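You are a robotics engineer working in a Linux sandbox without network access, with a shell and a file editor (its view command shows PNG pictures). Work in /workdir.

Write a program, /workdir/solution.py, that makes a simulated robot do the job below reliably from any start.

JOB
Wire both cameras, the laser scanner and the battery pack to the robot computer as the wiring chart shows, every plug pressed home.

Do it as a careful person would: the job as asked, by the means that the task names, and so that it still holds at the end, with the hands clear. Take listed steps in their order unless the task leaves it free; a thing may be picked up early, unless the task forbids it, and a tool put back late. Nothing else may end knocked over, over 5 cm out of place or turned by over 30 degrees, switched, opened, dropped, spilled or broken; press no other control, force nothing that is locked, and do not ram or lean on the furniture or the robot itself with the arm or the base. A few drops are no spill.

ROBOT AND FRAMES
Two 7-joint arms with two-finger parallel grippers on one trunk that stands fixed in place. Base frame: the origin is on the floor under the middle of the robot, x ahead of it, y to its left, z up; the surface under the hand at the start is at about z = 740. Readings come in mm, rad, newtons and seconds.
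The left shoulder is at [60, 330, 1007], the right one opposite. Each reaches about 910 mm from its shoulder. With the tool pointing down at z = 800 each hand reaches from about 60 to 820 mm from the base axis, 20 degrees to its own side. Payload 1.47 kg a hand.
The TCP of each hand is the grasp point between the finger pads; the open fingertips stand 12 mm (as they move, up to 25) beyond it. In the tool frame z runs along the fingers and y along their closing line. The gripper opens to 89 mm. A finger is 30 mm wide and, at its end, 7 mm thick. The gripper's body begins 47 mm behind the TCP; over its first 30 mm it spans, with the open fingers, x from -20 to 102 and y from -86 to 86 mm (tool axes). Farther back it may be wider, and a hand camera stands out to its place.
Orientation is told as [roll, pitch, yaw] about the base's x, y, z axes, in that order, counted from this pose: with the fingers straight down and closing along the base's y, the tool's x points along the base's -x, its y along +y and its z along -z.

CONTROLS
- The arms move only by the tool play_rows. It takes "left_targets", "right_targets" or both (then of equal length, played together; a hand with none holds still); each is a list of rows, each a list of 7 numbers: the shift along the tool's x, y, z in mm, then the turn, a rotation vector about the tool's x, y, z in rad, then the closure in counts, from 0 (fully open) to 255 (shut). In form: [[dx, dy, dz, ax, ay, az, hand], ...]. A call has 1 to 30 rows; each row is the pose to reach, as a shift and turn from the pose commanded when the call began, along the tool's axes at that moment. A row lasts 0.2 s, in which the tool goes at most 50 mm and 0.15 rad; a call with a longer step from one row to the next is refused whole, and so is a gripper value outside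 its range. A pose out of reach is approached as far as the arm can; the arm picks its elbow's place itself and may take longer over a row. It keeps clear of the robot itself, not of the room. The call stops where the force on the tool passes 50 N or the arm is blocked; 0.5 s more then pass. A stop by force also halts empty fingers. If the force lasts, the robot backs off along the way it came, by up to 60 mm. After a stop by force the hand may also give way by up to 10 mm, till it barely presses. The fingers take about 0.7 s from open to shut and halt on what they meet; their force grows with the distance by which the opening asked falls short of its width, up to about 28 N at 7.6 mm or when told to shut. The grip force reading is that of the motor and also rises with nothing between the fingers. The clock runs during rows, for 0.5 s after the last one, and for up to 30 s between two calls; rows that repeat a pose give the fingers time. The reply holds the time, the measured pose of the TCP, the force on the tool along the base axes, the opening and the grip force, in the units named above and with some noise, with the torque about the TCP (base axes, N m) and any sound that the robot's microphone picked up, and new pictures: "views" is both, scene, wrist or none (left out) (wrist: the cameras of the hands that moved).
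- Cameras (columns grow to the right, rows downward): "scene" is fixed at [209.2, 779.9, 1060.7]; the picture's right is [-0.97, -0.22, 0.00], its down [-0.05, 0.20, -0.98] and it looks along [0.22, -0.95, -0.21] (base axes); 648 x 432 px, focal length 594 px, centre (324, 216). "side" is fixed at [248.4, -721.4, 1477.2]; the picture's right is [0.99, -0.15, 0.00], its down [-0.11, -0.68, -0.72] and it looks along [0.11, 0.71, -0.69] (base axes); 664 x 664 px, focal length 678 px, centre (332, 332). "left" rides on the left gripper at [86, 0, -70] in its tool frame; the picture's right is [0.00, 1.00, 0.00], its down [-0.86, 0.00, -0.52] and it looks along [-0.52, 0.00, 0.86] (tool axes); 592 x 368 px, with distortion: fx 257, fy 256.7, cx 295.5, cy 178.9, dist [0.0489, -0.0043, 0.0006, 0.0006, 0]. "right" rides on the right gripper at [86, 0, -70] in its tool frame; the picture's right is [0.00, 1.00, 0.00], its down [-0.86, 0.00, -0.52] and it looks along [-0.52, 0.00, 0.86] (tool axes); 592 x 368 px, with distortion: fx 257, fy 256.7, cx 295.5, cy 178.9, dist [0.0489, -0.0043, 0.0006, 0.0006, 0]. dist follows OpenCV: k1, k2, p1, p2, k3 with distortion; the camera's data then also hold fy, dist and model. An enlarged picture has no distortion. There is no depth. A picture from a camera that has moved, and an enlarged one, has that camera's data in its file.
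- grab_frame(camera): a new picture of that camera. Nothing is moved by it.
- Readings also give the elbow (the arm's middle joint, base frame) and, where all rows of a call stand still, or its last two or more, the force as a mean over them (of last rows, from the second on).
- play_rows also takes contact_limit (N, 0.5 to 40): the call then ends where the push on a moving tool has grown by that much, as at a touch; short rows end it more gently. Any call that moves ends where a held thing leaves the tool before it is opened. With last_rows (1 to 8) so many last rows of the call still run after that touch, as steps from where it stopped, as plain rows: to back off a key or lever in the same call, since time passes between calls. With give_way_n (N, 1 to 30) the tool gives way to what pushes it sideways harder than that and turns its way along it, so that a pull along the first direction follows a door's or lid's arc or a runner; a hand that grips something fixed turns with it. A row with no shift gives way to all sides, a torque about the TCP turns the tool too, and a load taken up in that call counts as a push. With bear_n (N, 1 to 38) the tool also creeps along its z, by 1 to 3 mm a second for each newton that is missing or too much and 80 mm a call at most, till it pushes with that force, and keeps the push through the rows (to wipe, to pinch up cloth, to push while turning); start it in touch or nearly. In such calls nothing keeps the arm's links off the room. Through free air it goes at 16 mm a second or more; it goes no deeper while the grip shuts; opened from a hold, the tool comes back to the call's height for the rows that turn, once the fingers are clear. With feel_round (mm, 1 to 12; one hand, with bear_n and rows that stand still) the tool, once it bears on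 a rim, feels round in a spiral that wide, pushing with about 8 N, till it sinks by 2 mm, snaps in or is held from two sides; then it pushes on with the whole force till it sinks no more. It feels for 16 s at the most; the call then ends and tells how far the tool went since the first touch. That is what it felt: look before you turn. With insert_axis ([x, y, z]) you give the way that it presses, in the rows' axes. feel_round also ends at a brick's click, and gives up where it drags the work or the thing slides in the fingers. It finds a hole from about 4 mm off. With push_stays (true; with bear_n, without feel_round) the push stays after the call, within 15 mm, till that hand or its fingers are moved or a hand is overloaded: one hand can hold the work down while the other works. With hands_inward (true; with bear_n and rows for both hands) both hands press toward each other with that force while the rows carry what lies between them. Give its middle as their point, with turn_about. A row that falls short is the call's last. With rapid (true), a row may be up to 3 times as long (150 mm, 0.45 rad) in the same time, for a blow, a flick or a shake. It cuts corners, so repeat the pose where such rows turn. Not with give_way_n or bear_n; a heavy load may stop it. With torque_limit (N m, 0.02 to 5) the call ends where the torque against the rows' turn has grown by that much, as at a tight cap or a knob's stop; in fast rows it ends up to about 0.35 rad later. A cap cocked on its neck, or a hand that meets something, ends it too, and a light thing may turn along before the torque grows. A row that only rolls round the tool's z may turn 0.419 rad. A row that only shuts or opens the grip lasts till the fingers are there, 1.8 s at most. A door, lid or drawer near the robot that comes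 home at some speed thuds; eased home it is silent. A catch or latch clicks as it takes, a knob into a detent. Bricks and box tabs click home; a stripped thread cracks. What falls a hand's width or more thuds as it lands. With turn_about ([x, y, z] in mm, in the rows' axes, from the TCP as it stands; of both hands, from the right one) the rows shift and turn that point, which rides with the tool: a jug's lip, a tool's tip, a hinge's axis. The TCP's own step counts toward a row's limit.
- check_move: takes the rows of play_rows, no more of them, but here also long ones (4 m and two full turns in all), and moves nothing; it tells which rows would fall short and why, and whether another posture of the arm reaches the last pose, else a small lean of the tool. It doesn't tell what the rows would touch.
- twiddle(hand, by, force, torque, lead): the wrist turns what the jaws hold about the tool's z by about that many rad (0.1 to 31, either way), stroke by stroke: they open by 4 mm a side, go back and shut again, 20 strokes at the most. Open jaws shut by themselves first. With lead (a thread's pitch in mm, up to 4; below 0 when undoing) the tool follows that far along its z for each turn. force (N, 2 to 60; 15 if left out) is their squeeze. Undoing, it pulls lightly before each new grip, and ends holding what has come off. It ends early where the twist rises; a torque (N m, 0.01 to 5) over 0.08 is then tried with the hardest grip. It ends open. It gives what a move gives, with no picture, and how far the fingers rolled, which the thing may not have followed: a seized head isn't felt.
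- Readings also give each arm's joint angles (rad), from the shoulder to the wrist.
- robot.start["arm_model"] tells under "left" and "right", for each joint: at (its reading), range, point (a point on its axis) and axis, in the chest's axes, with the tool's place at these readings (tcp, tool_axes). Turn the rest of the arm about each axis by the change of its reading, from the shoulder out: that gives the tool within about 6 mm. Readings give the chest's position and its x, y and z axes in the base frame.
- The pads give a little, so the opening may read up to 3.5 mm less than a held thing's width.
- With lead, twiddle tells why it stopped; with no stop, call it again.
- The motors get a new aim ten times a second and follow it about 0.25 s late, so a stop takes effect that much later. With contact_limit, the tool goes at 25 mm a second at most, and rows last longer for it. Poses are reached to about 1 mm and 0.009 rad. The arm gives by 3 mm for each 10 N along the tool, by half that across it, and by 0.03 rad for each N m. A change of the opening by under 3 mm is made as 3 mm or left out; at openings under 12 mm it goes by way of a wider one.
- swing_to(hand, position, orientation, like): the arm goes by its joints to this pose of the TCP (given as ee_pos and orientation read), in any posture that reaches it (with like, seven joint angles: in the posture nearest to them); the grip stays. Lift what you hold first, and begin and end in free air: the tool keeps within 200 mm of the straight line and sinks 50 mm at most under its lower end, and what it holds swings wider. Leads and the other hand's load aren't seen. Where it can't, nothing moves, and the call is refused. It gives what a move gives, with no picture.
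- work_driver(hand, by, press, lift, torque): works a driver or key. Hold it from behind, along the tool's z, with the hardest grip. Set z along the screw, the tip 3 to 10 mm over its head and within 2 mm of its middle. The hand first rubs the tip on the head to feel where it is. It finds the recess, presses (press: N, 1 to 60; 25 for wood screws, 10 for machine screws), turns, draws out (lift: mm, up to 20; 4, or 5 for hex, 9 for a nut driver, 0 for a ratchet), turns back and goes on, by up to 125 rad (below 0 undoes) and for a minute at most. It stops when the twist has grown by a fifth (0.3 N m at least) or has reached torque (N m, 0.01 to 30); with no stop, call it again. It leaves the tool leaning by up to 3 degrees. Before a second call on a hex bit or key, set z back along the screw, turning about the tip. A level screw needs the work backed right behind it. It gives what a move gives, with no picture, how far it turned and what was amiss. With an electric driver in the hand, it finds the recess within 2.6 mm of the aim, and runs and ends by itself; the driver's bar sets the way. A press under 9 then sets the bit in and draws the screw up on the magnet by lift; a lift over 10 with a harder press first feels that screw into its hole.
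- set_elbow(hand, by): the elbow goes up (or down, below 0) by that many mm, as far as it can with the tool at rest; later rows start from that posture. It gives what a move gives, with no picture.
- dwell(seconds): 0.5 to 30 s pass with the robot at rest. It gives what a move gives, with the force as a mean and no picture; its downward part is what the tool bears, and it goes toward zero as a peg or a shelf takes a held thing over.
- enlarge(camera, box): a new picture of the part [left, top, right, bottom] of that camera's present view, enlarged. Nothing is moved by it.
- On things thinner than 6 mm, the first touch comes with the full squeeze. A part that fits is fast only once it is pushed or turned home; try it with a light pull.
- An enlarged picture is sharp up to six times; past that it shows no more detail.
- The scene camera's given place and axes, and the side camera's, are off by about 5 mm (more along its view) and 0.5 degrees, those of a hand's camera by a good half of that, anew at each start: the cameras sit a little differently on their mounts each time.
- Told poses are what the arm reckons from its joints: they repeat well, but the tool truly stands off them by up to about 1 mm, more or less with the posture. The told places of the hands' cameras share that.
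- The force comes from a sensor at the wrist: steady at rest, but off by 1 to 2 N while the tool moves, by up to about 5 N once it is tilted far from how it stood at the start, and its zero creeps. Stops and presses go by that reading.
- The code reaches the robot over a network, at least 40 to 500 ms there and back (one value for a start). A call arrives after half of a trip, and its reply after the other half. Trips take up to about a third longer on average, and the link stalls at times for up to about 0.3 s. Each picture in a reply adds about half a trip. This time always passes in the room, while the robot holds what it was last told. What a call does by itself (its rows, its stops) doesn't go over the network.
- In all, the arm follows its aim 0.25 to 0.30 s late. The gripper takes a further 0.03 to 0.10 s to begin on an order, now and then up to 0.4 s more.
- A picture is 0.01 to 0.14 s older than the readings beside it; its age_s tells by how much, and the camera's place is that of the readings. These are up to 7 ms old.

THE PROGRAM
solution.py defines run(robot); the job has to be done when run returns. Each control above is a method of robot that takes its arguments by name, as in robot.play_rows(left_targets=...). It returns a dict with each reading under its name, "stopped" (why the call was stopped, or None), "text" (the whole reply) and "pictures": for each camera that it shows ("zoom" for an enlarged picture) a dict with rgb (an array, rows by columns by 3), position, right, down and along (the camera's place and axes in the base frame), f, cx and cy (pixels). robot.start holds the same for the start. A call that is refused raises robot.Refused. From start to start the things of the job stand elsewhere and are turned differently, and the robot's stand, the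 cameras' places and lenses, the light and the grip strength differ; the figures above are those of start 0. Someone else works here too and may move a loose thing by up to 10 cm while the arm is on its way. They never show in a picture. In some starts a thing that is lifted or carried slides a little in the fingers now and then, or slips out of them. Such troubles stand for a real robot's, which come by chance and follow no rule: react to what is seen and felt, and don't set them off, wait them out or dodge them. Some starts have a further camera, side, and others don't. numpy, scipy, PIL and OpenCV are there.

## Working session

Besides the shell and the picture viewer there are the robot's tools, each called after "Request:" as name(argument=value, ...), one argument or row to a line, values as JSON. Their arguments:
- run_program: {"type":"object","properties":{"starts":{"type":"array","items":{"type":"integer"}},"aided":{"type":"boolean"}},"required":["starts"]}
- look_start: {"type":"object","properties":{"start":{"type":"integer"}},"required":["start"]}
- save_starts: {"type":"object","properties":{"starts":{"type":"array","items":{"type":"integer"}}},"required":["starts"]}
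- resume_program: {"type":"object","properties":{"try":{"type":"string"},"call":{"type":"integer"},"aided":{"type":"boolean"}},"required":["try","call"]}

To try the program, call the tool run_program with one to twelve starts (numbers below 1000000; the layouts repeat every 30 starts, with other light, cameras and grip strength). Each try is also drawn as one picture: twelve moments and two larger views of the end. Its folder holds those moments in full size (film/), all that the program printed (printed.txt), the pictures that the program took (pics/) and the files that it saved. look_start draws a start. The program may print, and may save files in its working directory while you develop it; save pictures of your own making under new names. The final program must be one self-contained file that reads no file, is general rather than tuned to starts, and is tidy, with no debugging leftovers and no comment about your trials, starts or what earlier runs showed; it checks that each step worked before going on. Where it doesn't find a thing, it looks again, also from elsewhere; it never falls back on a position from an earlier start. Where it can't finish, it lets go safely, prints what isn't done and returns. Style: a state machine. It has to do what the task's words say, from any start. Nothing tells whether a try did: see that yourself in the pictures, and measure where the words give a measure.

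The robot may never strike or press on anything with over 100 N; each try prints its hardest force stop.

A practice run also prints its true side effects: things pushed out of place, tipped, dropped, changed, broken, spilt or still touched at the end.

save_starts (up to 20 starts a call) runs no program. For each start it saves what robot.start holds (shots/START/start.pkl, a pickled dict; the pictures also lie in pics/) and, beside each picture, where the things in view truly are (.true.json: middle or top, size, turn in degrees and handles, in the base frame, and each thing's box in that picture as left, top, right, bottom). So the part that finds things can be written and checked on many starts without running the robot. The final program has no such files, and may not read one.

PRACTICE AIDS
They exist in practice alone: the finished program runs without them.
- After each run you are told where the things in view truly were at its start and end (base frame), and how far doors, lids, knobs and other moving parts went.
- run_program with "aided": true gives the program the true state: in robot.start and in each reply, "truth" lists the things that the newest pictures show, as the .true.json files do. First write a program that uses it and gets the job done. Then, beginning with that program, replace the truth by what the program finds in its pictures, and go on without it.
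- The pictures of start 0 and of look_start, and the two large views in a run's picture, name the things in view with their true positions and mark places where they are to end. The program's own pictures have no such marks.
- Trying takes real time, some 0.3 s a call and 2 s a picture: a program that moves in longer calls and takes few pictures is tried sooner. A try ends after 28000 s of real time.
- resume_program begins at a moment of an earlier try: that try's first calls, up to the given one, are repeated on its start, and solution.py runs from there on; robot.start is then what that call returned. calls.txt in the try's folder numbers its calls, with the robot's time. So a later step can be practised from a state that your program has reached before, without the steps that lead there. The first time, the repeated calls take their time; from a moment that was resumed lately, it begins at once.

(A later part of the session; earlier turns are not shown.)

```bash
cd /workdir; cat src/e_rig.py src/f_plug.py
```

```text
# ---------------------------------------------------------------- the rig

BENCH = 740.0
WORK_MIDDLE = np.array([550.0, 0.0, 0.0])

# Half sizes (x, y) of the holes and how round their corners are.
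HOLES = {"usb": (2.85, 6.6, 0.0), "net": (4.6, 6.35, 0.0), "barrel": (3.15, 3.15, 3.15)}
RIM = 0.8

# Each socket: its place from the middle of the computer's row of ports, its
# kind, and how light the top round it is (0 is the hole, 1 the rim).
SOCKETS = {
    "LEFT": ((14, 205, 788), "usb", 2.0),
    "LASER": ((-14, 128, 778), "net", 0.3),
    "CAM A": ((0, 54, 788), "usb", 0.1),
    "CAM B": ((0, 18, 788), "usb", 0.1),
    "NET": ((0, -18, 788), "net", 0.1),
    "12 V": ((0, -54, 788), "barrel", 0.1),
    "BATT": ((-10, -128, 782), "barrel", 0.4),
    "RIGHT": ((14, -205, 788), "usb", 2.0),
}


def socket_scores(view, name, place, reach, step):
    """How much the picture looks like that socket at each level offset from a place."""
    _, kind, top = SOCKETS[name]
    half_x, half_y, corner = HOLES[kind]
    xs, ys = (step * np.arange(-n, n + 1) for n in (int((half_x + 3) / step), int((half_y + 3) / step)))
    beyond = np.abs(level_grid(xs, ys, 0)[..., :2]) - [half_x - corner, half_y - corner]
    outside = np.linalg.norm(np.maximum(beyond, 0), axis=2) + np.minimum(beyond.max(2), 0) - corner
    pattern = np.clip(outside / step + 0.5, 0, 1) + (top - 1) * np.clip((outside - RIM) / step + 0.5, 0, 1)
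    to_mm = np.linalg.inv(view.project(place + np.eye(3)[:2]) - view.project(place))
    blur = np.minimum(np.hypot(1.1 * np.linalg.norm(to_mm, axis=0), 0.15), 3.0) / step
    pattern = cv2.GaussianBlur(pattern.astype(np.float32), (0, 0), sigmaX=blur[1], sigmaY=blur[0])

    n = int(reach / step)
    xs, ys = (step * np.arange(-n - len(v) // 2, n + len(v) // 2 + 1) for v in (xs, ys))
    pixels = view.project(level_grid(place[0] + xs, place[1] + ys, place[2]))
    patch = sample(view.rgb.mean(2).astype(np.float32), pixels)
    patch += np.random.default_rng(0).normal(0, 0.7, patch.shape).astype(np.float32)
    scores = cv2.matchTemplate(patch, pattern, cv2.TM_CCOEFF_NORMED)
    unseen = cv2.matchTemplate(np.float32(~view.shows(pixels)), np.ones_like(pattern), cv2.TM_CCORR)
    return np.where(unseen < 0.5, scores, 0)


def peak(scores):
    """The best offset from the middle of a score map, in its steps, and the score."""
    i, j = np.unravel_index(scores.argmax(), scores.shape)
    at = np.array([i, j], float)
    if not (0 < i < scores.shape[0] - 1 and 0 < j < scores.shape[1] - 1):
        return at * 0, 0.0
    for axis, (a, b, c) in enumerate((scores[i - 1:i + 2, j], scores[i, j - 1:j + 2])):
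        at[axis] += 0.5 * (a - c) / min(a - 2 * b + c, -1e-9)
    return at - (np.array(scores.shape) - 1) / 2, float(scores[i, j])


def spot_socket(view, name, place, reach):
    """The pixel of a socket that is expected near a place, or None."""
    if not view.shows(view.project(place), 5) or view.scale(place) < 0:
        return None
    step = float(np.clip(0.8 / view.scale(place), 0.15, 0.4))
    offset, score = peak(socket_scores(view, name, place, reach, step))
    return view.project(place + [*(offset * step), 0]) if score > 0.72 else None


def spot_fingertip(view, tool, corner):
    """The pixel of a finger's outer corner, given in the tool's frame, against the bench; or None."""
    step, outward = 0.1, np.sign(corner[1])
    axes = np.array([[0, outward, 0], [0, 0, 1]])
    offsets = level_grid(*2 * [step * np.arange(-110, 111)], 0)[..., :2]
    rgb = sample(view.rgb.astype(np.float32), view.project(tool.apply(corner + offsets @ axes)))
    dark, bright = np.percentile(rgb.max(2), [3, 80])
    light = np.maximum(rgb.max(2), 3 * np.ptp(rgb, axis=2))
    patch = np.clip((light - dark) / (bright - dark + 1), 0.35, 0.7).astype(np.float32)
    patch += np.random.default_rng(0).normal(0, 0.01, patch.shape).astype(np.float32)
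    pattern = np.clip(offsets[80:-80, 80:-80].max(2) / 0.3 + 0.5, 0, 1).astype(np.float32)
    offset, score = peak(cv2.matchTemplate(patch, pattern, cv2.TM_CCOEFF_NORMED))
    return view.project(tool.apply(corner + step * offset @ axes)) if score > 0.85 else None


def find_rig(views):
    """The rig's origin, from the pattern of all its sockets; None if that is not plain."""
    step, total = 0.7, 0
    for view in views:
        scores = 0
        for name, (place, _, _) in SOCKETS.items():
            likeness = np.maximum(socket_scores(view, name, WORK_MIDDLE + place, 230, step), 0)
            scores += cv2.dilate(likeness ** 3, np.ones((5, 5)))
        total += cv2.dilate(scores, np.ones((21, 21)))
    offset, score = peak(cv2.GaussianBlur(total, (0, 0), 5))
    return WORK_MIDDLE + [*(offset * step), 0] if score > 4.5 else None


class Rig:
    """Where the rig stands and how the hand cameras sit, from all sockets and fingertips seen so far."""

    def __init__(self, origin):
        self.first = origin
        self.values = np.zeros(15)
        self.sightings = []

    @property
    def origin(self):
        return self.first + self.values[:3]

    def socket(self, name):
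        return self.origin + SOCKETS[name][0]

    def mount_error(self, hand):
        values = self.values[3:].reshape(2, 6)[HANDS.index(hand)]
        return Pose(values[:3], turn(values[3:]))

    def learn_sockets(self, picture, hand, names, reach):
        """Take in those of the named sockets that the picture shows.

        Returns for each the place on its line of sight that is nearest to where it should be.
        """
        told, view = View(picture), View(picture, self.mount_error(hand))
        pixels = {name: spot_socket(view, name, self.socket(name), reach) for name in names}
        pixels = {name: pixel for name, pixel in pixels.items() if pixel is not None}
        for name, pixel in pixels.items():
            doubt = np.hypot(0.25 / view.scale(self.socket(name)), 0.4)
            self.add(hand, told, pixel, self.first + SOCKETS[name][0], told.camera.R, doubt)
        self.adjust()
        view = View(picture, self.mount_error(hand))
        rays = {name: view.rays(pixel) for name, pixel in pixels.items()}
        return {name: view.camera.p + ray * ((self.socket(name) - view.camera.p) @ ray) for name, ray in rays.items()}

    def learn_fingers(self, picture, hand, tool, corners):
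        """Take in the fingers' corners, given in the tool's frame; returns whether the picture shows them."""
        told, view = View(picture), View(picture, self.mount_error(hand))
        pixels = [spot_fingertip(view, tool, corner) for corner in corners]
        if any(pixel is None for pixel in pixels):
            return False
        for corner, pixel in zip(corners, pixels):
            self.add(hand, told, pixel, tool.apply(corner), np.zeros((3, 3)), 0.1)
        self.adjust()
        return True

    def add(self, hand, told, pixel, place, moves_with_rig, doubt):
        ray = told.rays(pixel) @ told.camera.R
        self.sightings.append((HANDS.index(hand), told.camera.inverse().apply(place), moves_with_rig, ray, doubt))

    def adjust(self):
        if not self.sightings:
            return
        hands, places, axes, rays, doubts = (np.array(v) for v in zip(*self.sightings))
        spread = np.array([30, 30, 1.0] + 2 * [1.6, 1.6, 3.5, 0.004, 0.004, 0.004])

        def misses(values):
            mounts = values[3:].reshape(2, 6)[hands]
            seen = Rotation.from_rotvec(-mounts[:, 3:]).apply(places + values[:3] @ axes - mounts[:, :3])
            miss = np.cross(seen, rays) / doubts[:, None]
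            miss /= (1 + axes.any((1, 2))[:, None] * (miss ** 2).sum(1, keepdims=True) / 6) ** 0.4
            return np.concatenate([miss.ravel(), values / spread])

        self.values = least_squares(misses, self.values, x_scale=spread, max_nfev=60).x

# ---------------------------------------------------------------- plugs in pictures
# A plug's frame: x toward its tip, y across its width, z through its thickness.

def rounded_box(middle, half, radius):
    """Points whose hull is a box with rounded edges."""
    steps = np.array(np.meshgrid(*3 * [[-1, -0.45, 0, 0.45, 1]])).reshape(3, -1).T
    ways = unit(steps[np.abs(steps).max(1) == 1])
    corners = np.array(np.meshgrid(*3 * [[-1, 1]])).reshape(3, -1).T
    return np.vstack([middle + c * (np.array(half) - radius) + radius * ways[(ways * c >= 0).all(1)]
                      for c in corners])


def cone(x0, r0, x1, r1):
    angles = np.linspace(0, 2 * np.pi, 16, endpoint=False)
    return np.array([[x, r * np.cos(a), r * np.sin(a)] for x, r in ((x0, r0), (x1, r1)) for a in angles])


class Lead:
    """One lead: its colour, the shape of its two plugs and the sockets that it joins."""

    def __init__(self, name, port, device, length, hue, tint, body, rounding, tip):
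        self.name, self.port, self.device, self.length = name, port, device, length
        self.hue, self.tint = hue, np.array(tint, np.float32)
        self.half = np.array(body) / 2
        self.rounding = rounding
        self.keyless = SOCKETS[port][1] == "barrel"
        self.depth = tip[0]
        self.nose = np.array([self.half[0] + self.depth, 0, 0])
        self.body = rounded_box(np.zeros(3), self.half, rounding)
        self.tip = rounded_box(self.nose - [self.depth / 2, 0, 0], np.array(tip) / 2, 0.5)
        self.boot = cone(-self.half[0], 3.85, -self.half[0] - 10, 2.7)
        self.stub = cone(-self.half[0] - 9, 2.3, -self.half[0] - 18, 2.3)

    def layers(self, view):
        """The picture's mask of this colour, and how strongly each pixel is tinted with it."""
        if self.name not in view.colours:
            rgb = cv2.GaussianBlur(view.rgb.astype(np.float32), (0, 0), 0.7)
            hue, saturation, value = cv2.split(cv2.cvtColor(rgb, cv2.COLOR_RGB2HSV))
            mask = np.abs((hue - self.hue[0] + 180) % 360 - 180) < self.hue[1]
            mask &= (saturation > 0.36) & (saturation * value > 9)
            view.colours[self.name] = mask.astype(np.float32), (rgb @ self.tint) * 200 / (value + 100)
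        return view.colours[self.name]


LEADS = (
    Lead("red", "12 V", "BATT", 245, (356, 13), (1, -1, 0), (27.5, 11.6, 11.6), 3.8, (10, 5.5, 5.5)),
    Lead("green", "NET", "LASER", 285, (135, 22), (0, 1, -1), (28, 17, 12), 1.6, (13, 12, 8)),
    Lead("orange", "CAM B", "LEFT", 325, (23, 13), (1, 0, -1), (28, 17, 10), 1.6, (9, 12, 4.5)),
    Lead("purple", "CAM A", "RIGHT", 365, (264, 20), (0, -1, 1), (28, 17, 10), 1.6, (9, 12, 4.5)),
)
THICK = 4.2  # more than a cord's or a boot's radius, less than a plug's


def hull(view, points):
    """The points that make the outline of a convex part, in order, and their pixels."""
    pixels = view.project(points)
    order = cv2.convexHull(pixels.astype(np.float32), returnPoints=False)[:, 0]
    return points[order], pixels[order]


def within(polygon, pixels, margin):
    edges = np.roll(polygon, -1, 0) - polygon
    normals = unit(edges[:, ::-1] * [1, -1] + 1e-12)
    return (((pixels[:, None] - polygon) * normals).sum(2) < margin).all(1)


def outline(view, lead, pose):
    """Points along the free outline of a plug's coloured parts, and their normals in the picture."""
    body, boot, tip, stub = (hull(view, pose.apply(part)) for part in (lead.body, lead.boot, lead.tip, lead.stub))
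    from_ahead = (view.camera.p - pose.p) @ pose.R[:, 0] > lead.half[0]
    scale = view.scale(pose.p)
    points, normals = [], []
    for (corners, pixels), covers in ((body, [boot, stub] + [tip] * int(from_ahead)), (boot, [body, stub])):
        edges = np.roll(pixels, -1, 0) - pixels
        run = np.concatenate([[0], np.cumsum(np.linalg.norm(edges, axis=1))])
        stations = np.arange(0, run[-1], scale)
        k = np.searchsorted(run, stations, "right") - 1
        share = ((stations - run[k]) / (run[k + 1] - run[k]))[:, None]
        at = pixels[k] + share * edges[k]
        free = view.shows(at, 3)
        for cover in [part[1] for part in covers] + view.covers:
            free &= ~within(cover, at, 0.4 * scale)
        points.append((corners[k] + share * (np.roll(corners, -1, 0) - corners)[k])[free])
        normals.append(unit(edges[k][:, ::-1] * [1, -1])[free])
    return np.vstack(points), np.vstack(normals)


def edge_offsets(view, lead, points, normals, reach):
    """How far outward, in mm, the colour's edge lies from each outline point; nan where none is."""
    mask, tint = lead.layers(view)
    scale = view.scale(points.mean(0))
    steps = np.arange(-int(2 * reach * scale) - 8, int(2 * reach * scale) + 9) / 2
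    pixels = view.project(points)[:, None] + steps[:, None] * normals[:, None]
    inside, level = sample(mask, pixels), sample(tint, pixels)
    fall = level[:, 4:-8] - level[:, 8:-4]
    ends = (inside[:, :-12] > 0.5) & (inside[:, 12:] < 0.5)
    steps = steps[6:-6]
    crest = np.zeros(fall.shape, bool)
    crest[:, 1:-1] = (fall[:, 1:-1] >= fall[:, :-2]) & (fall[:, 1:-1] > fall[:, 2:])
    merit = np.where(ends & crest, fall / (1 + (steps / (reach * scale)) ** 2), 0)
    rows, k = np.arange(len(points)), np.clip(merit.argmax(1), 1, len(steps) - 2)
    a, b, c = fall[rows, k - 1], fall[rows, k], fall[rows, k + 1]
    found = steps[k] + 0.25 * (a - c) / np.minimum(a - 2 * b + c, -1e-6)
    return np.where(merit.max(1) > 2, found / scale, np.nan)


def even_share(weight, doubt):
    """How much of an even offset all round the outline is to be put down to blur and shade."""
    total = weight @ weight + 1e-9
    return (1 - 1 / np.sqrt(1 + total * doubt ** 2)) / total


def fit_plug(views, lead, pose, reaches=(5, 4, 3, 2, 1.5, 1, 1), holds=None):
    """Move a plug's pose till its outline meets the colour's edges in all views.

    holds(pose) may give further misses, each in units of its own doubt.  Returns the
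    pose and, for each view, the share of the outline that has an edge on it.
    """
    nudges = np.diag([0.1, 0.1, 0.1, 0.005, 0.005, 0.005])
    shares = np.zeros(len(views))
    for reach in reaches:
        slopes, misses = [np.diag([0.3, 0.3, 0.3, 4, 4, 4])], [np.zeros(6)]
        for n, view in enumerate(views):
            points, normals = outline(view, lead, pose) if view.scale(pose.p) > 0 else ([], [])
            shares[n] = 0
            if len(points) < 20:
                continue
            offsets = edge_offsets(view, lead, points, normals, reach)
            scale, found = view.scale(pose.p), np.isfinite(offsets)
            doubt = np.hypot(0.8 / scale, 0.1)
            shares[n] = np.exp(-0.5 * (offsets[found] / (doubt + 0.15)) ** 2).sum() / len(points)
            local, normals, offsets = pose.inverse().apply(points[found]), normals[found], offsets[found]
            weight = 0.35 / doubt / np.hypot(1, offsets / max(reach / 3, doubt)) ** 1.5
            moved = np.array([view.project(pose.nudged(nudge).apply(local)) for nudge in nudges])
            slope = ((moved - view.project(points[found])) * normals).sum(2).T / scale / nudges.diagonal()
            rows = np.column_stack([slope, offsets]) * weight[:, None]
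            rows -= np.outer(weight, weight @ rows) * even_share(weight, doubt)
            slopes.append(rows[:, :6])
            misses.append(rows[:, 6])
        if holds:
            miss = holds(pose)
            slopes.append(np.array([holds(pose.nudged(n)) - miss for n in nudges]).T / nudges.diagonal())
            misses.append(-miss)
        pose = pose.nudged(np.linalg.lstsq(np.vstack(slopes), np.concatenate(misses), rcond=None)[0])
    return pose, shares


def rolled(pose, angle):
    return pose.nudged(np.array([0, 0, 0, angle, 0, 0]))


def pointing(way):
    """The orientation of a plug that points that way and lies as flat as it can."""
    across = unit(np.cross(EZ, way) + [0, 1e-6, 0])
    return np.stack([way, across, np.cross(way, across)], 1)


def lying(lead):
    """A hold for fit_plug that keeps a plug down on the bench."""
    return lambda pose: np.array([(pose.apply(lead.body)[:, 2].min() - BENCH) / 1.5, pose.R[2, 0] / 0.2])


def staying(plug, place_doubts, turn_doubts):
    """A hold for fit_plug that keeps a plug near a pose; the doubts are along and about its own axes."""
    back = plug.inverse()
    return lambda pose: np.concatenate([back.apply(pose.p) / place_doubts, turn_vector(back.R @ pose.R) / turn_doubts])


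def laid_flat(lead, plug):
    """The plug's pose laid exactly on the bench, or None if it does not lie on its broad side there."""
    tipped = not lead.keyless and abs(plug.R[2, 1]) > 0.2
    if tipped or abs(plug.R[2, 0]) > 0.08 or plug.p[2] > BENCH + lead.half[2] + 1.5:
        return None
    return Pose([*plug.p[:2], BENCH + lead.half[2]], pointing(unit(plug.R[:, 0] * [1, 1, 0])))


def space_grid(low, high, step):
    return np.stack(np.meshgrid(*(np.arange(a, b + 1, step) for a, b in zip(low, high))), -1).reshape(-1, 3)


def girth_map(view, lead):
    """For each pixel: its distance from the edge of the lead's colour."""
    return cv2.distanceTransform(np.uint8(lead.layers(view)[0]), cv2.DIST_L2, 5)


def girths(views, maps, points):
    """For each view: half the width, in mm, of the colour where the points appear."""
    return np.array([sample(m, view.project(points)) / view.scale(points) for view, m in zip(views, maps)])


def thick_spots(views, lead, origin, known):
    """Places where the lead's colour is thicker than its cord, apart from known ones."""
    maps = [girth_map(view, lead) for view in views]

    def erase(place):
        for view, girth in zip(views, maps):
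            cv2.circle(girth, tuple(int(v) for v in view.project(place)), int(21 * view.scale(place)), 0, -1)

    for place in known:
        erase(place)
    spots = []
    in_space = space_grid(origin + [-340, -305, BENCH + 5], origin + [80, 330, BENCH + 110], 4)
    on_bench = space_grid(origin + [-340, -305, BENCH + 6], origin + [-45, 330, BENCH + 6], 2)
    for grid, agreed in ((in_space, np.min), (on_bench, np.max)):
        grid = grid[agreed(girths(views, maps, grid), 0) > THICK]
        for _ in range(3 if len(grid) else 0):
            thickness = agreed(girths(views, maps, grid), 0)
            if thickness.max() > THICK:
                spots.append(grid[thickness.argmax()])
                erase(spots[-1])
    return spots


def find_plug(views, lead, near):
    """The pose of the plug that close views show near a place, or None."""
    grid = space_grid(near - 16, near + 16, 2)
    grid = grid[grid[:, 2] > BENCH + 3]
    views = [view for view in views if girths([view], [girth_map(view, lead)], grid).max() > THICK]
    if not views:
        return None
    maps = [girth_map(view, lead) for view in views]
    ways = unit(np.random.default_rng(0).normal(size=(900, 3)))
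    if len(views) == 1:
        grid, ways = grid[grid[:, 2] < BENCH + 9], unit(ways * [1, 1, 0.1])
    thickness = girths(views, maps, grid).min(0) if len(grid) else np.zeros(1)
    if thickness.max() < 0.8 * THICK:
        return None
    middle = grid[thickness > 0.75 * thickness.max()].mean(0)
    stations = np.array([-30, -26, -22, -18, -12, -6, 6, 11, 21, 25])
    along = np.minimum(girths(views, maps, middle + stations[:, None, None] * ways), 2.5).sum(0)
    merits = np.where(stations < 20, 1, -1) @ along
    best, level = ways[merits.argmax()], ways[(merits - 99 * (np.abs(ways[:, 2]) > 0.15)).argmax()]
    holds = lying(lead) if len(views) == 1 else None
    found = None
    for way in (best, level, -level, -best):
        for roll in np.radians([0] if lead.keyless else [0, 45, 90, 135]):
            pose, shares = fit_plug(views, lead, rolled(Pose(middle, pointing(way)), roll), holds=holds)
            if found is None or shares.sum() > found[1].sum():
                found = pose, shares
            if found[1].min() > 0.88:
                return found[0]
    return found[0] if found[1].max() > 0.8 or found[1].min() > 0.6 else None


def lies_under(view, lead, other, origin):
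    """Whether the other lead cuts this one in two on the bench in front of the rig."""
    bench = np.zeros(view.rgb.shape[:2], np.uint8)
    corners = origin + [[x, y, BENCH] for x, y in ((-340, -285), (-45, -285), (-45, 300), (-340, 300))]
    cv2.fillConvexPoly(bench, np.int32(view.project(corners)), 1)
    _, labels, sizes, _ = cv2.connectedComponentsWithStats(np.uint8(lead.layers(view)[0]) * bench)
    cord = cv2.morphologyEx(other.layers(view)[0], cv2.MORPH_OPEN, np.ones((2, 2)))
    touched = np.unique(labels[cv2.dilate(cord, np.ones((9, 9))) > 0])
    return (sizes[touched[touched > 0], cv2.CC_STAT_AREA] > 30).sum() > 1


def fit_near(view, lead, plug):
    """Correct a plug's pose, known from afar, by one close view."""
    flat = laid_flat(lead, plug)
    holds = staying(flat, [4, 4, 0.1], [0.01, 0.005, 0.1]) if flat else staying(plug, [1.5] * 3, [0.06, 0.03, 0.05])
    return fit_plug([view], lead, flat or plug, holds=holds)


def span(lead, R, way):
    """How wide a plug is along a way."""
    return 11.8 if lead.keyless else 2 * np.abs(way @ R) @ lead.half


def squared(lead, held):
    """A plug's pose in the tool's frame once the fingers have shut on two of its sides."""
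    way = unit(held.R[:, 0] * [1, 0, 1])
    flat = np.stack([way, EY, np.cross(way, EY)], 1)
    quarters = [flat @ turn(k * np.pi / 2 * EX) for k in range(4)]
    return Pose(held.p * [1, 0, 1], min(quarters, key=lambda R: angle_between(R, held.R)))


def fit_held(view, lead, before, tool, gap):
    """The pose of a plug in the fingers, from the hand's own camera and from how it sat before."""
    closing = tool.R[:, 1]
    stays = staying(before, [2.5, 1.2, 1.2], [0.3, 0.035, 0.035])

    def holds(pose):
        return np.array([(pose.p - tool.p) @ closing / 0.4, pose.R[:, 0] @ closing / 0.02,
                         (span(lead, pose.R, closing) - gap) / 0.5, *stays(pose)])

    return fit_plug([view], lead, before, holds=holds)
```

```bash
cd /workdir; cat src/g_plan.py src/h_hands.py
```

```text
# ---------------------------------------------------------------- planning

# What stands on the bench, from the rig's origin: x from, to, y from, to, top.
BLOCKS = (
    (-42, 85, -250, 250, 746), (-36, 51, -76, 76, 788), (28, 52, -63, 63, 802),
    (-40, 58, 103, 153, 778), (16, 56, 108, 148, 806), (-40, 58, -152, -104, 782),
    (-16, 37, 184, 226, 788), (-33, -16, 193, 217, 779), (-16, 37, -226, -184, 788), (-33, -16, -217, -193, 779),
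    (-260, 150, -420, -316, 804), (-260, 150, -700, -420, 860),
)


class Ground:
    """A map of how high things stand on the bench."""

    def __init__(self, origin, filled=()):
        self.corner = origin[:2] + [-450, -700]
        self.heights = np.full((800, 1300), BENCH, np.float32)
        plugs = [(x - 6, x + 6, y - 8, y + 8, z + 50) for x, y, z in (SOCKETS[name][0] for name in filled)]
        self.build(self.heights, (*BLOCKS, *plugs))
        chart = BENCH + np.minimum(1.4 * (np.arange(800) - 450 - 85), 275)
        self.heights = np.maximum(self.heights, np.float32(chart[:, None]))
        self.with_arches = self.heights.copy()
        self.build(self.with_arches, [(x0 - 6, x1 + 60, y0 - 12, y1 + 12, z + 70) for x0, x1, y0, y1, z in plugs])

    @staticmethod
    def build(heights, blocks):
        for x0, x1, y0, y1, top in blocks:
            block = heights[x0 + 447:x1 + 454, max(y0 + 697, 0):y1 + 704]
            block[:] = np.maximum(block, top)

    def cells(self, points):
        cells = np.clip(np.int32(points[..., :2] - self.corner + 0.5), 0, np.array(self.heights.shape) - 1)
        return cells[..., 0], cells[..., 1]

    def add_cords(self, view, leads):
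        """Take in those of the leads that a view from above shows lying on the bench."""
        for lead in leads:
            rows, columns = np.nonzero(girth_map(view, lead) > 1)
            cells = self.cells(view.on_level(np.stack([columns, rows], 1), BENCH + 3))
            self.heights[cells] = np.maximum(self.heights[cells], BENCH + 4.5)

    def headroom(self, points, arches=False):
        return points[..., 2] - (self.with_arches if arches else self.heights)[self.cells(points)]

    def clearance(self, p, R, gap, arches=False):
        """The room under the hand at each pose."""
        skin, spare = hand_skin(round(gap))
        return (self.headroom(p[..., None, :] + skin @ np.swapaxes(R, -1, -2), arches) - spare).min(-1)


@dataclass
class Grasp:
    tool: Pose
    back: np.ndarray  # the way from which the hand comes
    gap: float        # the opening with which it comes
    cost: float
    style: tuple

    def path(self):
        """Places of the tool: high above, looking at the plug, at the plug, and lifted."""
        look = self.tool.p + 32 * self.back
        return np.array([[*look[:2], max(look[2] + 50, TRAVEL_LEVEL)], look, self.tool.p,
                         [*self.tool.p[:2], max(look[2], CARRY_LEVEL)]])


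TRAVEL_LEVEL, CARRY_LEVEL = 910.0, 850.0
WORST_TOLL = 25.0

# How the hand may stand to a plug: with its camera over the tip (1) or over the cord (-1),
# the angle in degrees between fingers and plug, and how much less that is liked.
STYLES = {(1, 35): 0.5, (1, 45): 0.0, (1, 55): 0.0, (1, 63): 1.0, (-1, 62): 1.0, (-1, 72): 0.0, (-1, 84): 0.5}


def grasps(lead, plug, ground, styles=STYLES):
    """The ways to take a plug, the best first.

    The hand leans back over the cord and takes the plug's body with one corner of its
    fingers, so that they end behind the body's front and the plug can go home.
    """
    if lead.keyless and abs(plug.R[2, 0]) < 0.8:
        plug = Pose(plug.p, pointing(plug.R[:, 0]))
    found = []
    for quarter, style, cant in itertools.product(range(4), styles, np.radians([0, -10, 10, -20, 20, -32, 32, -45, 45])):
        frame = rolled(plug, quarter * np.pi / 2 + cant)
        if frame.R[2, 2] < -0.2 or (abs(cant) > 0.6 and not lead.keyless):
            continue
        flip, lean = style[0], np.radians(style[1])
        R = frame.R @ turn((np.pi / 2 + lean) * EY) @ turn((flip + 1) * np.pi / 2 * EZ)
        half_height = lead.half[1 if quarter % 2 else 2]
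        gap = span(lead, plug.R, R[:, 1]) + 8
        ahead = lead.half[0] - 3 - FINGER_WIDTH * np.sin(lean)
        depths = np.arange(-half_height - 3, half_height - 3, 0.75)
        places = frame.apply([[ahead, 0, depth] for depth in depths]) - R @ [-flip * FINGER_WIDTH / 2, 0, FINGER_END]
        free = ground.clearance(places, R, gap) > 0.8
        if not free.any():
            continue
        grasp = Grasp(Pose(places[free.argmax()], R), frame.R[:, 2], gap, 0, style)
        high, look, low, lifted = grasp.path()
        way = np.vstack([np.linspace(high, look, 8), np.linspace(look, low, 6), np.linspace(low, lifted, 10)])
        if ground.clearance(way, R, gap).min() < 0.5:
            continue
        side = space_grid([-lead.half[0], 0, 0.5 - half_height], [lead.half[0] - 1, 0, half_height - 1], 1)
        on_pad = grasp.tool.inverse().apply(frame.apply(side))
        area = ((np.abs(on_pad[:, 0]) < FINGER_WIDTH / 2) & (on_pad[:, 2] < FINGER_END)).sum()
        grasp.cost = STYLES[style] + short(area, 110, 26) + (cant / (0.6 if lead.keyless else 0.2)) ** 2
        grasp.cost += 0 if lead.keyless else 1.5 * (quarter % 2)
        found.append(grasp)
    return sorted(found, key=lambda grasp: grasp.cost)


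def seated(lead, socket, heading=0.0):
    """The pose of a plug that is home in the socket at that place."""
    return Pose(socket + lead.half[0] * EZ, turn(heading * EZ) @ [[0, 0, -1], [0, -1, 0], [-1, 0, 0]])


@dataclass
class Entry:
    """One way to hold a plug over its socket."""
    heading: float
    tool: Pose  # with the plug home
    cost: float

    def away(self):
        return -unit(self.tool.R[:, 2] * [1, 1, 0])

    def path(self):
        """Places of the tool: on the way in, over the socket, with the plug home, and drawn away."""
        return self.tool.p + np.array([[45, 50], [0, 45], [0, 0], [50, 20], [60, 70]]) @ [self.away(), EZ]


def entries(lead, held, socket, ground):
    """The ways to bring a plug, held so in the tool's frame, home into a socket."""
    found = []
    for heading in np.arange(0, 2 * np.pi, np.pi / (6 if lead.keyless else 1)):
        entry = Entry(heading, seated(lead, socket, heading) * held.inverse(), 0)
        path = entry.path() + 4 * EZ
        way = np.vstack([np.linspace(a, b, 5) for a, b in zip(path, path[1:])])
        room = ground.clearance(way, entry.tool.R, span(lead, held.R, EY) + 4).min()
        if room > 0 and entry.away()[0] < 0.6:
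            entry.cost = short(room, 5, 3) + 2 * (1 + entry.away()[0]) ** 2
            found.append(entry)
    return sorted(found, key=lambda entry: entry.cost)[:5]


def trailing_cost(lead, others, socket, origin):
    """How badly a lead's other plug will lie once the first is in that socket.

    It lies best when the cord has drawn it a little way after it and it stays clear of the rig.
    """
    if not others:
        return 0.0
    way = (others[0].p - socket) * [1, 1, 0]
    apart, natural = np.linalg.norm(way), 0.7 * lead.length - 15
    ends = socket + way * min(1, (natural + 15) / apart)
    askew = short(others[0].R[:, 0] @ unit(way), 0.7, 0.2)
    return short(apart - natural, 20, 20) + short(natural - apart, -60, 110) + short(origin[0] - ends[0], 85, 16) + askew


def travel(a, b):
    """A cost for the swing between each of the postures a and each of b."""
    change = np.abs(a[:, None] - b)
    return 0.25 * change.max(2) ** 2 + 0.2 * change.sum(2)


def distinct(costs, keys, most):
    """The numbers of the cheapest few whose keys differ from each other."""
    picked = []
    for k in np.argsort(costs)[:400]:
        if len(picked) < most and np.isfinite(costs[k]) and (np.abs(keys[picked] - keys[k]).max(1) > 0.35).all():
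            picked.append(k)
    return picked


@dataclass
class Plan:
    cost: float
    option: object
    postures: np.ndarray


class Planner:
    """Picks postures for one arm while the other stands still."""

    def __init__(self, hands, hand, ground):
        other = HANDS[1 - HANDS.index(hand)]
        centres, radii = hands.arms[other].balls(hands.joints(other)[None])
        self.arm, self.now, self.ground, self.others = hands.arms[hand], hands.joints(hand), ground, (centres[0], radii)
        self.hubs = hands.hubs[hand]

    def toll(self, stops, leash):
        """The cost of a swing.  With a plug in the hand, leash is a place and how far from it the tool may go."""
        between = np.vstack([np.linspace(a, b, 5)[1:] for a, b in zip(stops, stops[1:])])
        p, R, _, _ = self.arm.forward(between)
        cost = self.arm.strain(between, self.ground, self.others, nimble=False)
        cost += short(np.maximum(self.ground.clearance(p, R, 30, arches=True), -10), 25, 6)
        turning = angle_between(R[1:], R[:-1]).sum()
        if leash is None:
            return cost.max() + turning ** 2 / 20 + 0.2 * len(stops)
        cost += short(leash[1] - np.linalg.norm(p - leash[0], axis=1), 0, 12)
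        return cost.max() + turning ** 2 / 5 + short(max(p[0, 2], p[-1, 2]) + 20 - p[:, 2].max(), 0, 25)

    def route(self, start, goal, leash=None):
        """The cost of the best swing between two postures, and the postures after the first."""
        found = [(self.toll(stops, leash), stops[1:]) for stops in self.arm.swings(start, goal)]
        return min(found, key=lambda route: route[0])

    def detour(self, goal):
        """Like route, for the empty hand from here, by way of another posture if that is much better."""
        found = [self.route(self.now, goal)]
        for hub in self.hubs if found[0][0] > 10 else ():
            there, on = self.route(self.now, hub), self.route(hub, goal)
            found.append((max(there[0], on[0]) + 4, np.vstack([there[1], on[1]])))
        return min(found, key=lambda route: route[0])

    def postures(self, options):
        R, paths = np.array([o.tool.R for o in options]), np.array([o.path() for o in options])
        which, first, last, cost = self.arm.postures(R, paths, self.ground, self.others, self.now)
        return which, first, last, cost + np.array([o.cost for o in options])[which]

    def plans(self, options, leash=None):
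        """Plans to reach one of the options from here, the best first."""
        if not options:
            return []
        which, first, _, cost = self.postures(options)
        cost = cost + travel(self.now[None], first)[0]
        found = []
        for k in distinct(cost, first, 20):
            if len(found) < 3 or cost[k] + 1 < min(plan.cost for plan in found):
                toll, stops = self.route(self.now, first[k], leash) if leash else self.detour(first[k])
                if toll < WORST_TOLL:
                    found.append(Plan(cost[k] + toll, options[which[k]], stops))
        return sorted(found, key=lambda plan: plan.cost)

    def grasp_plans(self, lead, plug, options, socket, leash):
        """Like plans, for grasps from which the plug can go on to its socket."""
        onward = [(k, entry) for k, grasp in enumerate(options)
                  for entry in entries(lead, grasp.tool.inverse() * plug, socket, self.ground)[:3]]
        if not onward:
            return []
        which, first, lifted, cost = self.postures(options)
        way, over, _, then = self.postures([entry for _, entry in onward])
        cost = (cost + 0.3 * travel(self.now[None], first)[0])[:, None] + then + travel(lifted, over)
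        cost[which[:, None] != np.array([k for k, _ in onward])[way]] = np.inf
        found = []
        for i in distinct(cost.min(1), first, 12) if cost.size else ():
            j = cost[i].argmin()
            if len(found) < 2 or cost[i, j] + 2 < min(plan.cost for plan in found):
                carry = self.route(lifted[i], over[j], leash)[0]
                toll, stops = self.detour(first[i]) if carry < WORST_TOLL else (np.inf, None)
                if toll < WORST_TOLL:
                    found.append(Plan(cost[i, j] + 0.4 * toll + carry, options[which[i]], stops))
        return sorted(found, key=lambda plan: plan.cost)


@dataclass
class Stand:
    """A pose to go to and stay at."""
    tool: Pose
    cost: float = 0.0

    def path(self):
        return self.tool.p[None]


def watch_stand(origin, hand, nearer=0.0):
    """From where a hand sees all the leads and is out of the other's way."""
    side = SIDE[hand]
    place = origin + [-230 + 0.4 * nearer, side * (340 - nearer), 1130]
    return Stand(looking(place, origin + [-50, side * 30, BENCH], EX))


# ---------------------------------------------------------------- driving the robot

# Postures with the hand high and in the clear, by way of which an arm can go round.
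HUBS = np.array([[1.1, 0, 0, 1.9, 0, 0.8, 0], [1.1, 0, 0, 1.9, 1.6, 0.3, -1.6], [1.1, 0, 0, 1.9, -1.6, 0.3, 1.6]])


class Hitch(Exception):
    """A step did not work out; the message says how."""


class Hands:
    """The robot's two hands and their cameras."""

    def __init__(self, robot):
        self.robot, self.readings = robot, dict(robot.start)
        self.arms = {hand: Arm(robot.start, hand) for hand in HANDS}
        self.counts = dict.fromkeys(HANDS, 0)
        self.hubs = {hand: [self.joints(hand), *HUBS] for hand in HANDS}
        self.lenses = {hand: View(robot.start["pictures"][hand]) for hand in HANDS}
        self.mounts = {hand: self.pose(hand).inverse() * self.lenses[hand].camera for hand in HANDS}

    def call(self, control, **arguments):
        try:
            reply = getattr(self.robot, control)(**arguments)
        except self.robot.Refused as refusal:
            raise Hitch(f"{control} was refused: {refusal}") from None
        self.readings.update(reply)
        return reply

    def pose(self, hand):
        orientation = Rotation.from_euler("xyz", self.readings[hand + "_orientation"]).as_matrix()
        return Pose(self.readings[hand + "_ee_pos"], orientation @ TOOL_DOWN)

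    def joints(self, hand):
        return np.array(self.readings[hand + "_joint angles"])

    def gap(self, hand):
        return self.readings[hand + "_finger_gap"]

    def rows(self, hand, steps, **options):
        targets = [[*map(float, step), self.counts[hand]] for step in steps]
        return self.call("play_rows", **{hand + "_targets": targets}, **options)

    def open_to(self, hand, gap):
        self.counts[hand] = int(np.clip(round((88.8 - gap) / 0.349), 0, 255))
        self.rows(hand, np.zeros((1, 6)))

    def shut(self, hand):
        self.counts[hand] = 255
        self.rows(hand, np.zeros((3, 6)))

    def slide(self, hand, *poses, stride=22.0, **options):
        """Go in straight lines through the poses; returns how far from the last the tool ends."""
        start = self.pose(hand).inverse()
        steps, before = [], self.pose(hand)
        for pose in poses:
            count = int(max(np.linalg.norm(pose.p - before.p) / stride, angle_between(pose.R, before.R) / 0.09)) + 1
            for k in range(1, count + 1):
                step = start * before.toward(pose, k / count)
                steps.append([*step.p, *turn_vector(step.R)])
            before = pose
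        self.rows(hand, steps, **options)
        return np.linalg.norm(self.pose(hand).p - before.p)

    def move(self, hand, *poses, **options):
        """Like slide, through what is to be free air."""
        miss = self.slide(hand, *poses, **options)
        if miss > 6:
            raise Hitch(f"the {hand} hand ended {miss:.0f} mm short ({self.readings['stopped']})")

    def swing(self, hand, postures):
        for joints in postures:
            (p,), (R,), _, _ = self.arms[hand].forward(joints[None])
            orientation = Rotation.from_matrix(R @ TOOL_DOWN).as_euler("xyz")
            reply = self.call("swing_to", hand=hand, position=p.tolist(), orientation=orientation.tolist(),
                              like=joints.tolist())
            if np.linalg.norm(self.pose(hand).p - p) > 15:
                raise Hitch(f"the {hand} arm's swing was cut short ({reply['stopped']})")

    def enlarge(self, hand, points, margin):
        """A picture from the hand's camera of the points and a margin in mm round them."""
        lens, points = self.lenses[hand], np.atleast_2d(points)
        lens.camera = self.pose(hand) * self.mounts[hand]
        pixels = np.clip(lens.project(points), 0, lens.size)
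        half = np.ptp(pixels, axis=0) / 2 + margin * abs(lens.scale(points.mean(0)))
        half = lens.size * np.clip((half / lens.size).max(), 1 / 12, 1 / 2)
        middle = np.clip((pixels.max(0) + pixels.min(0)) / 2, half, lens.size - half)
        box = [int(round(v)) for v in (*(middle - half), *(middle + half))]
        return self.call("enlarge", camera=hand, box=box)["pictures"]["zoom"]
```

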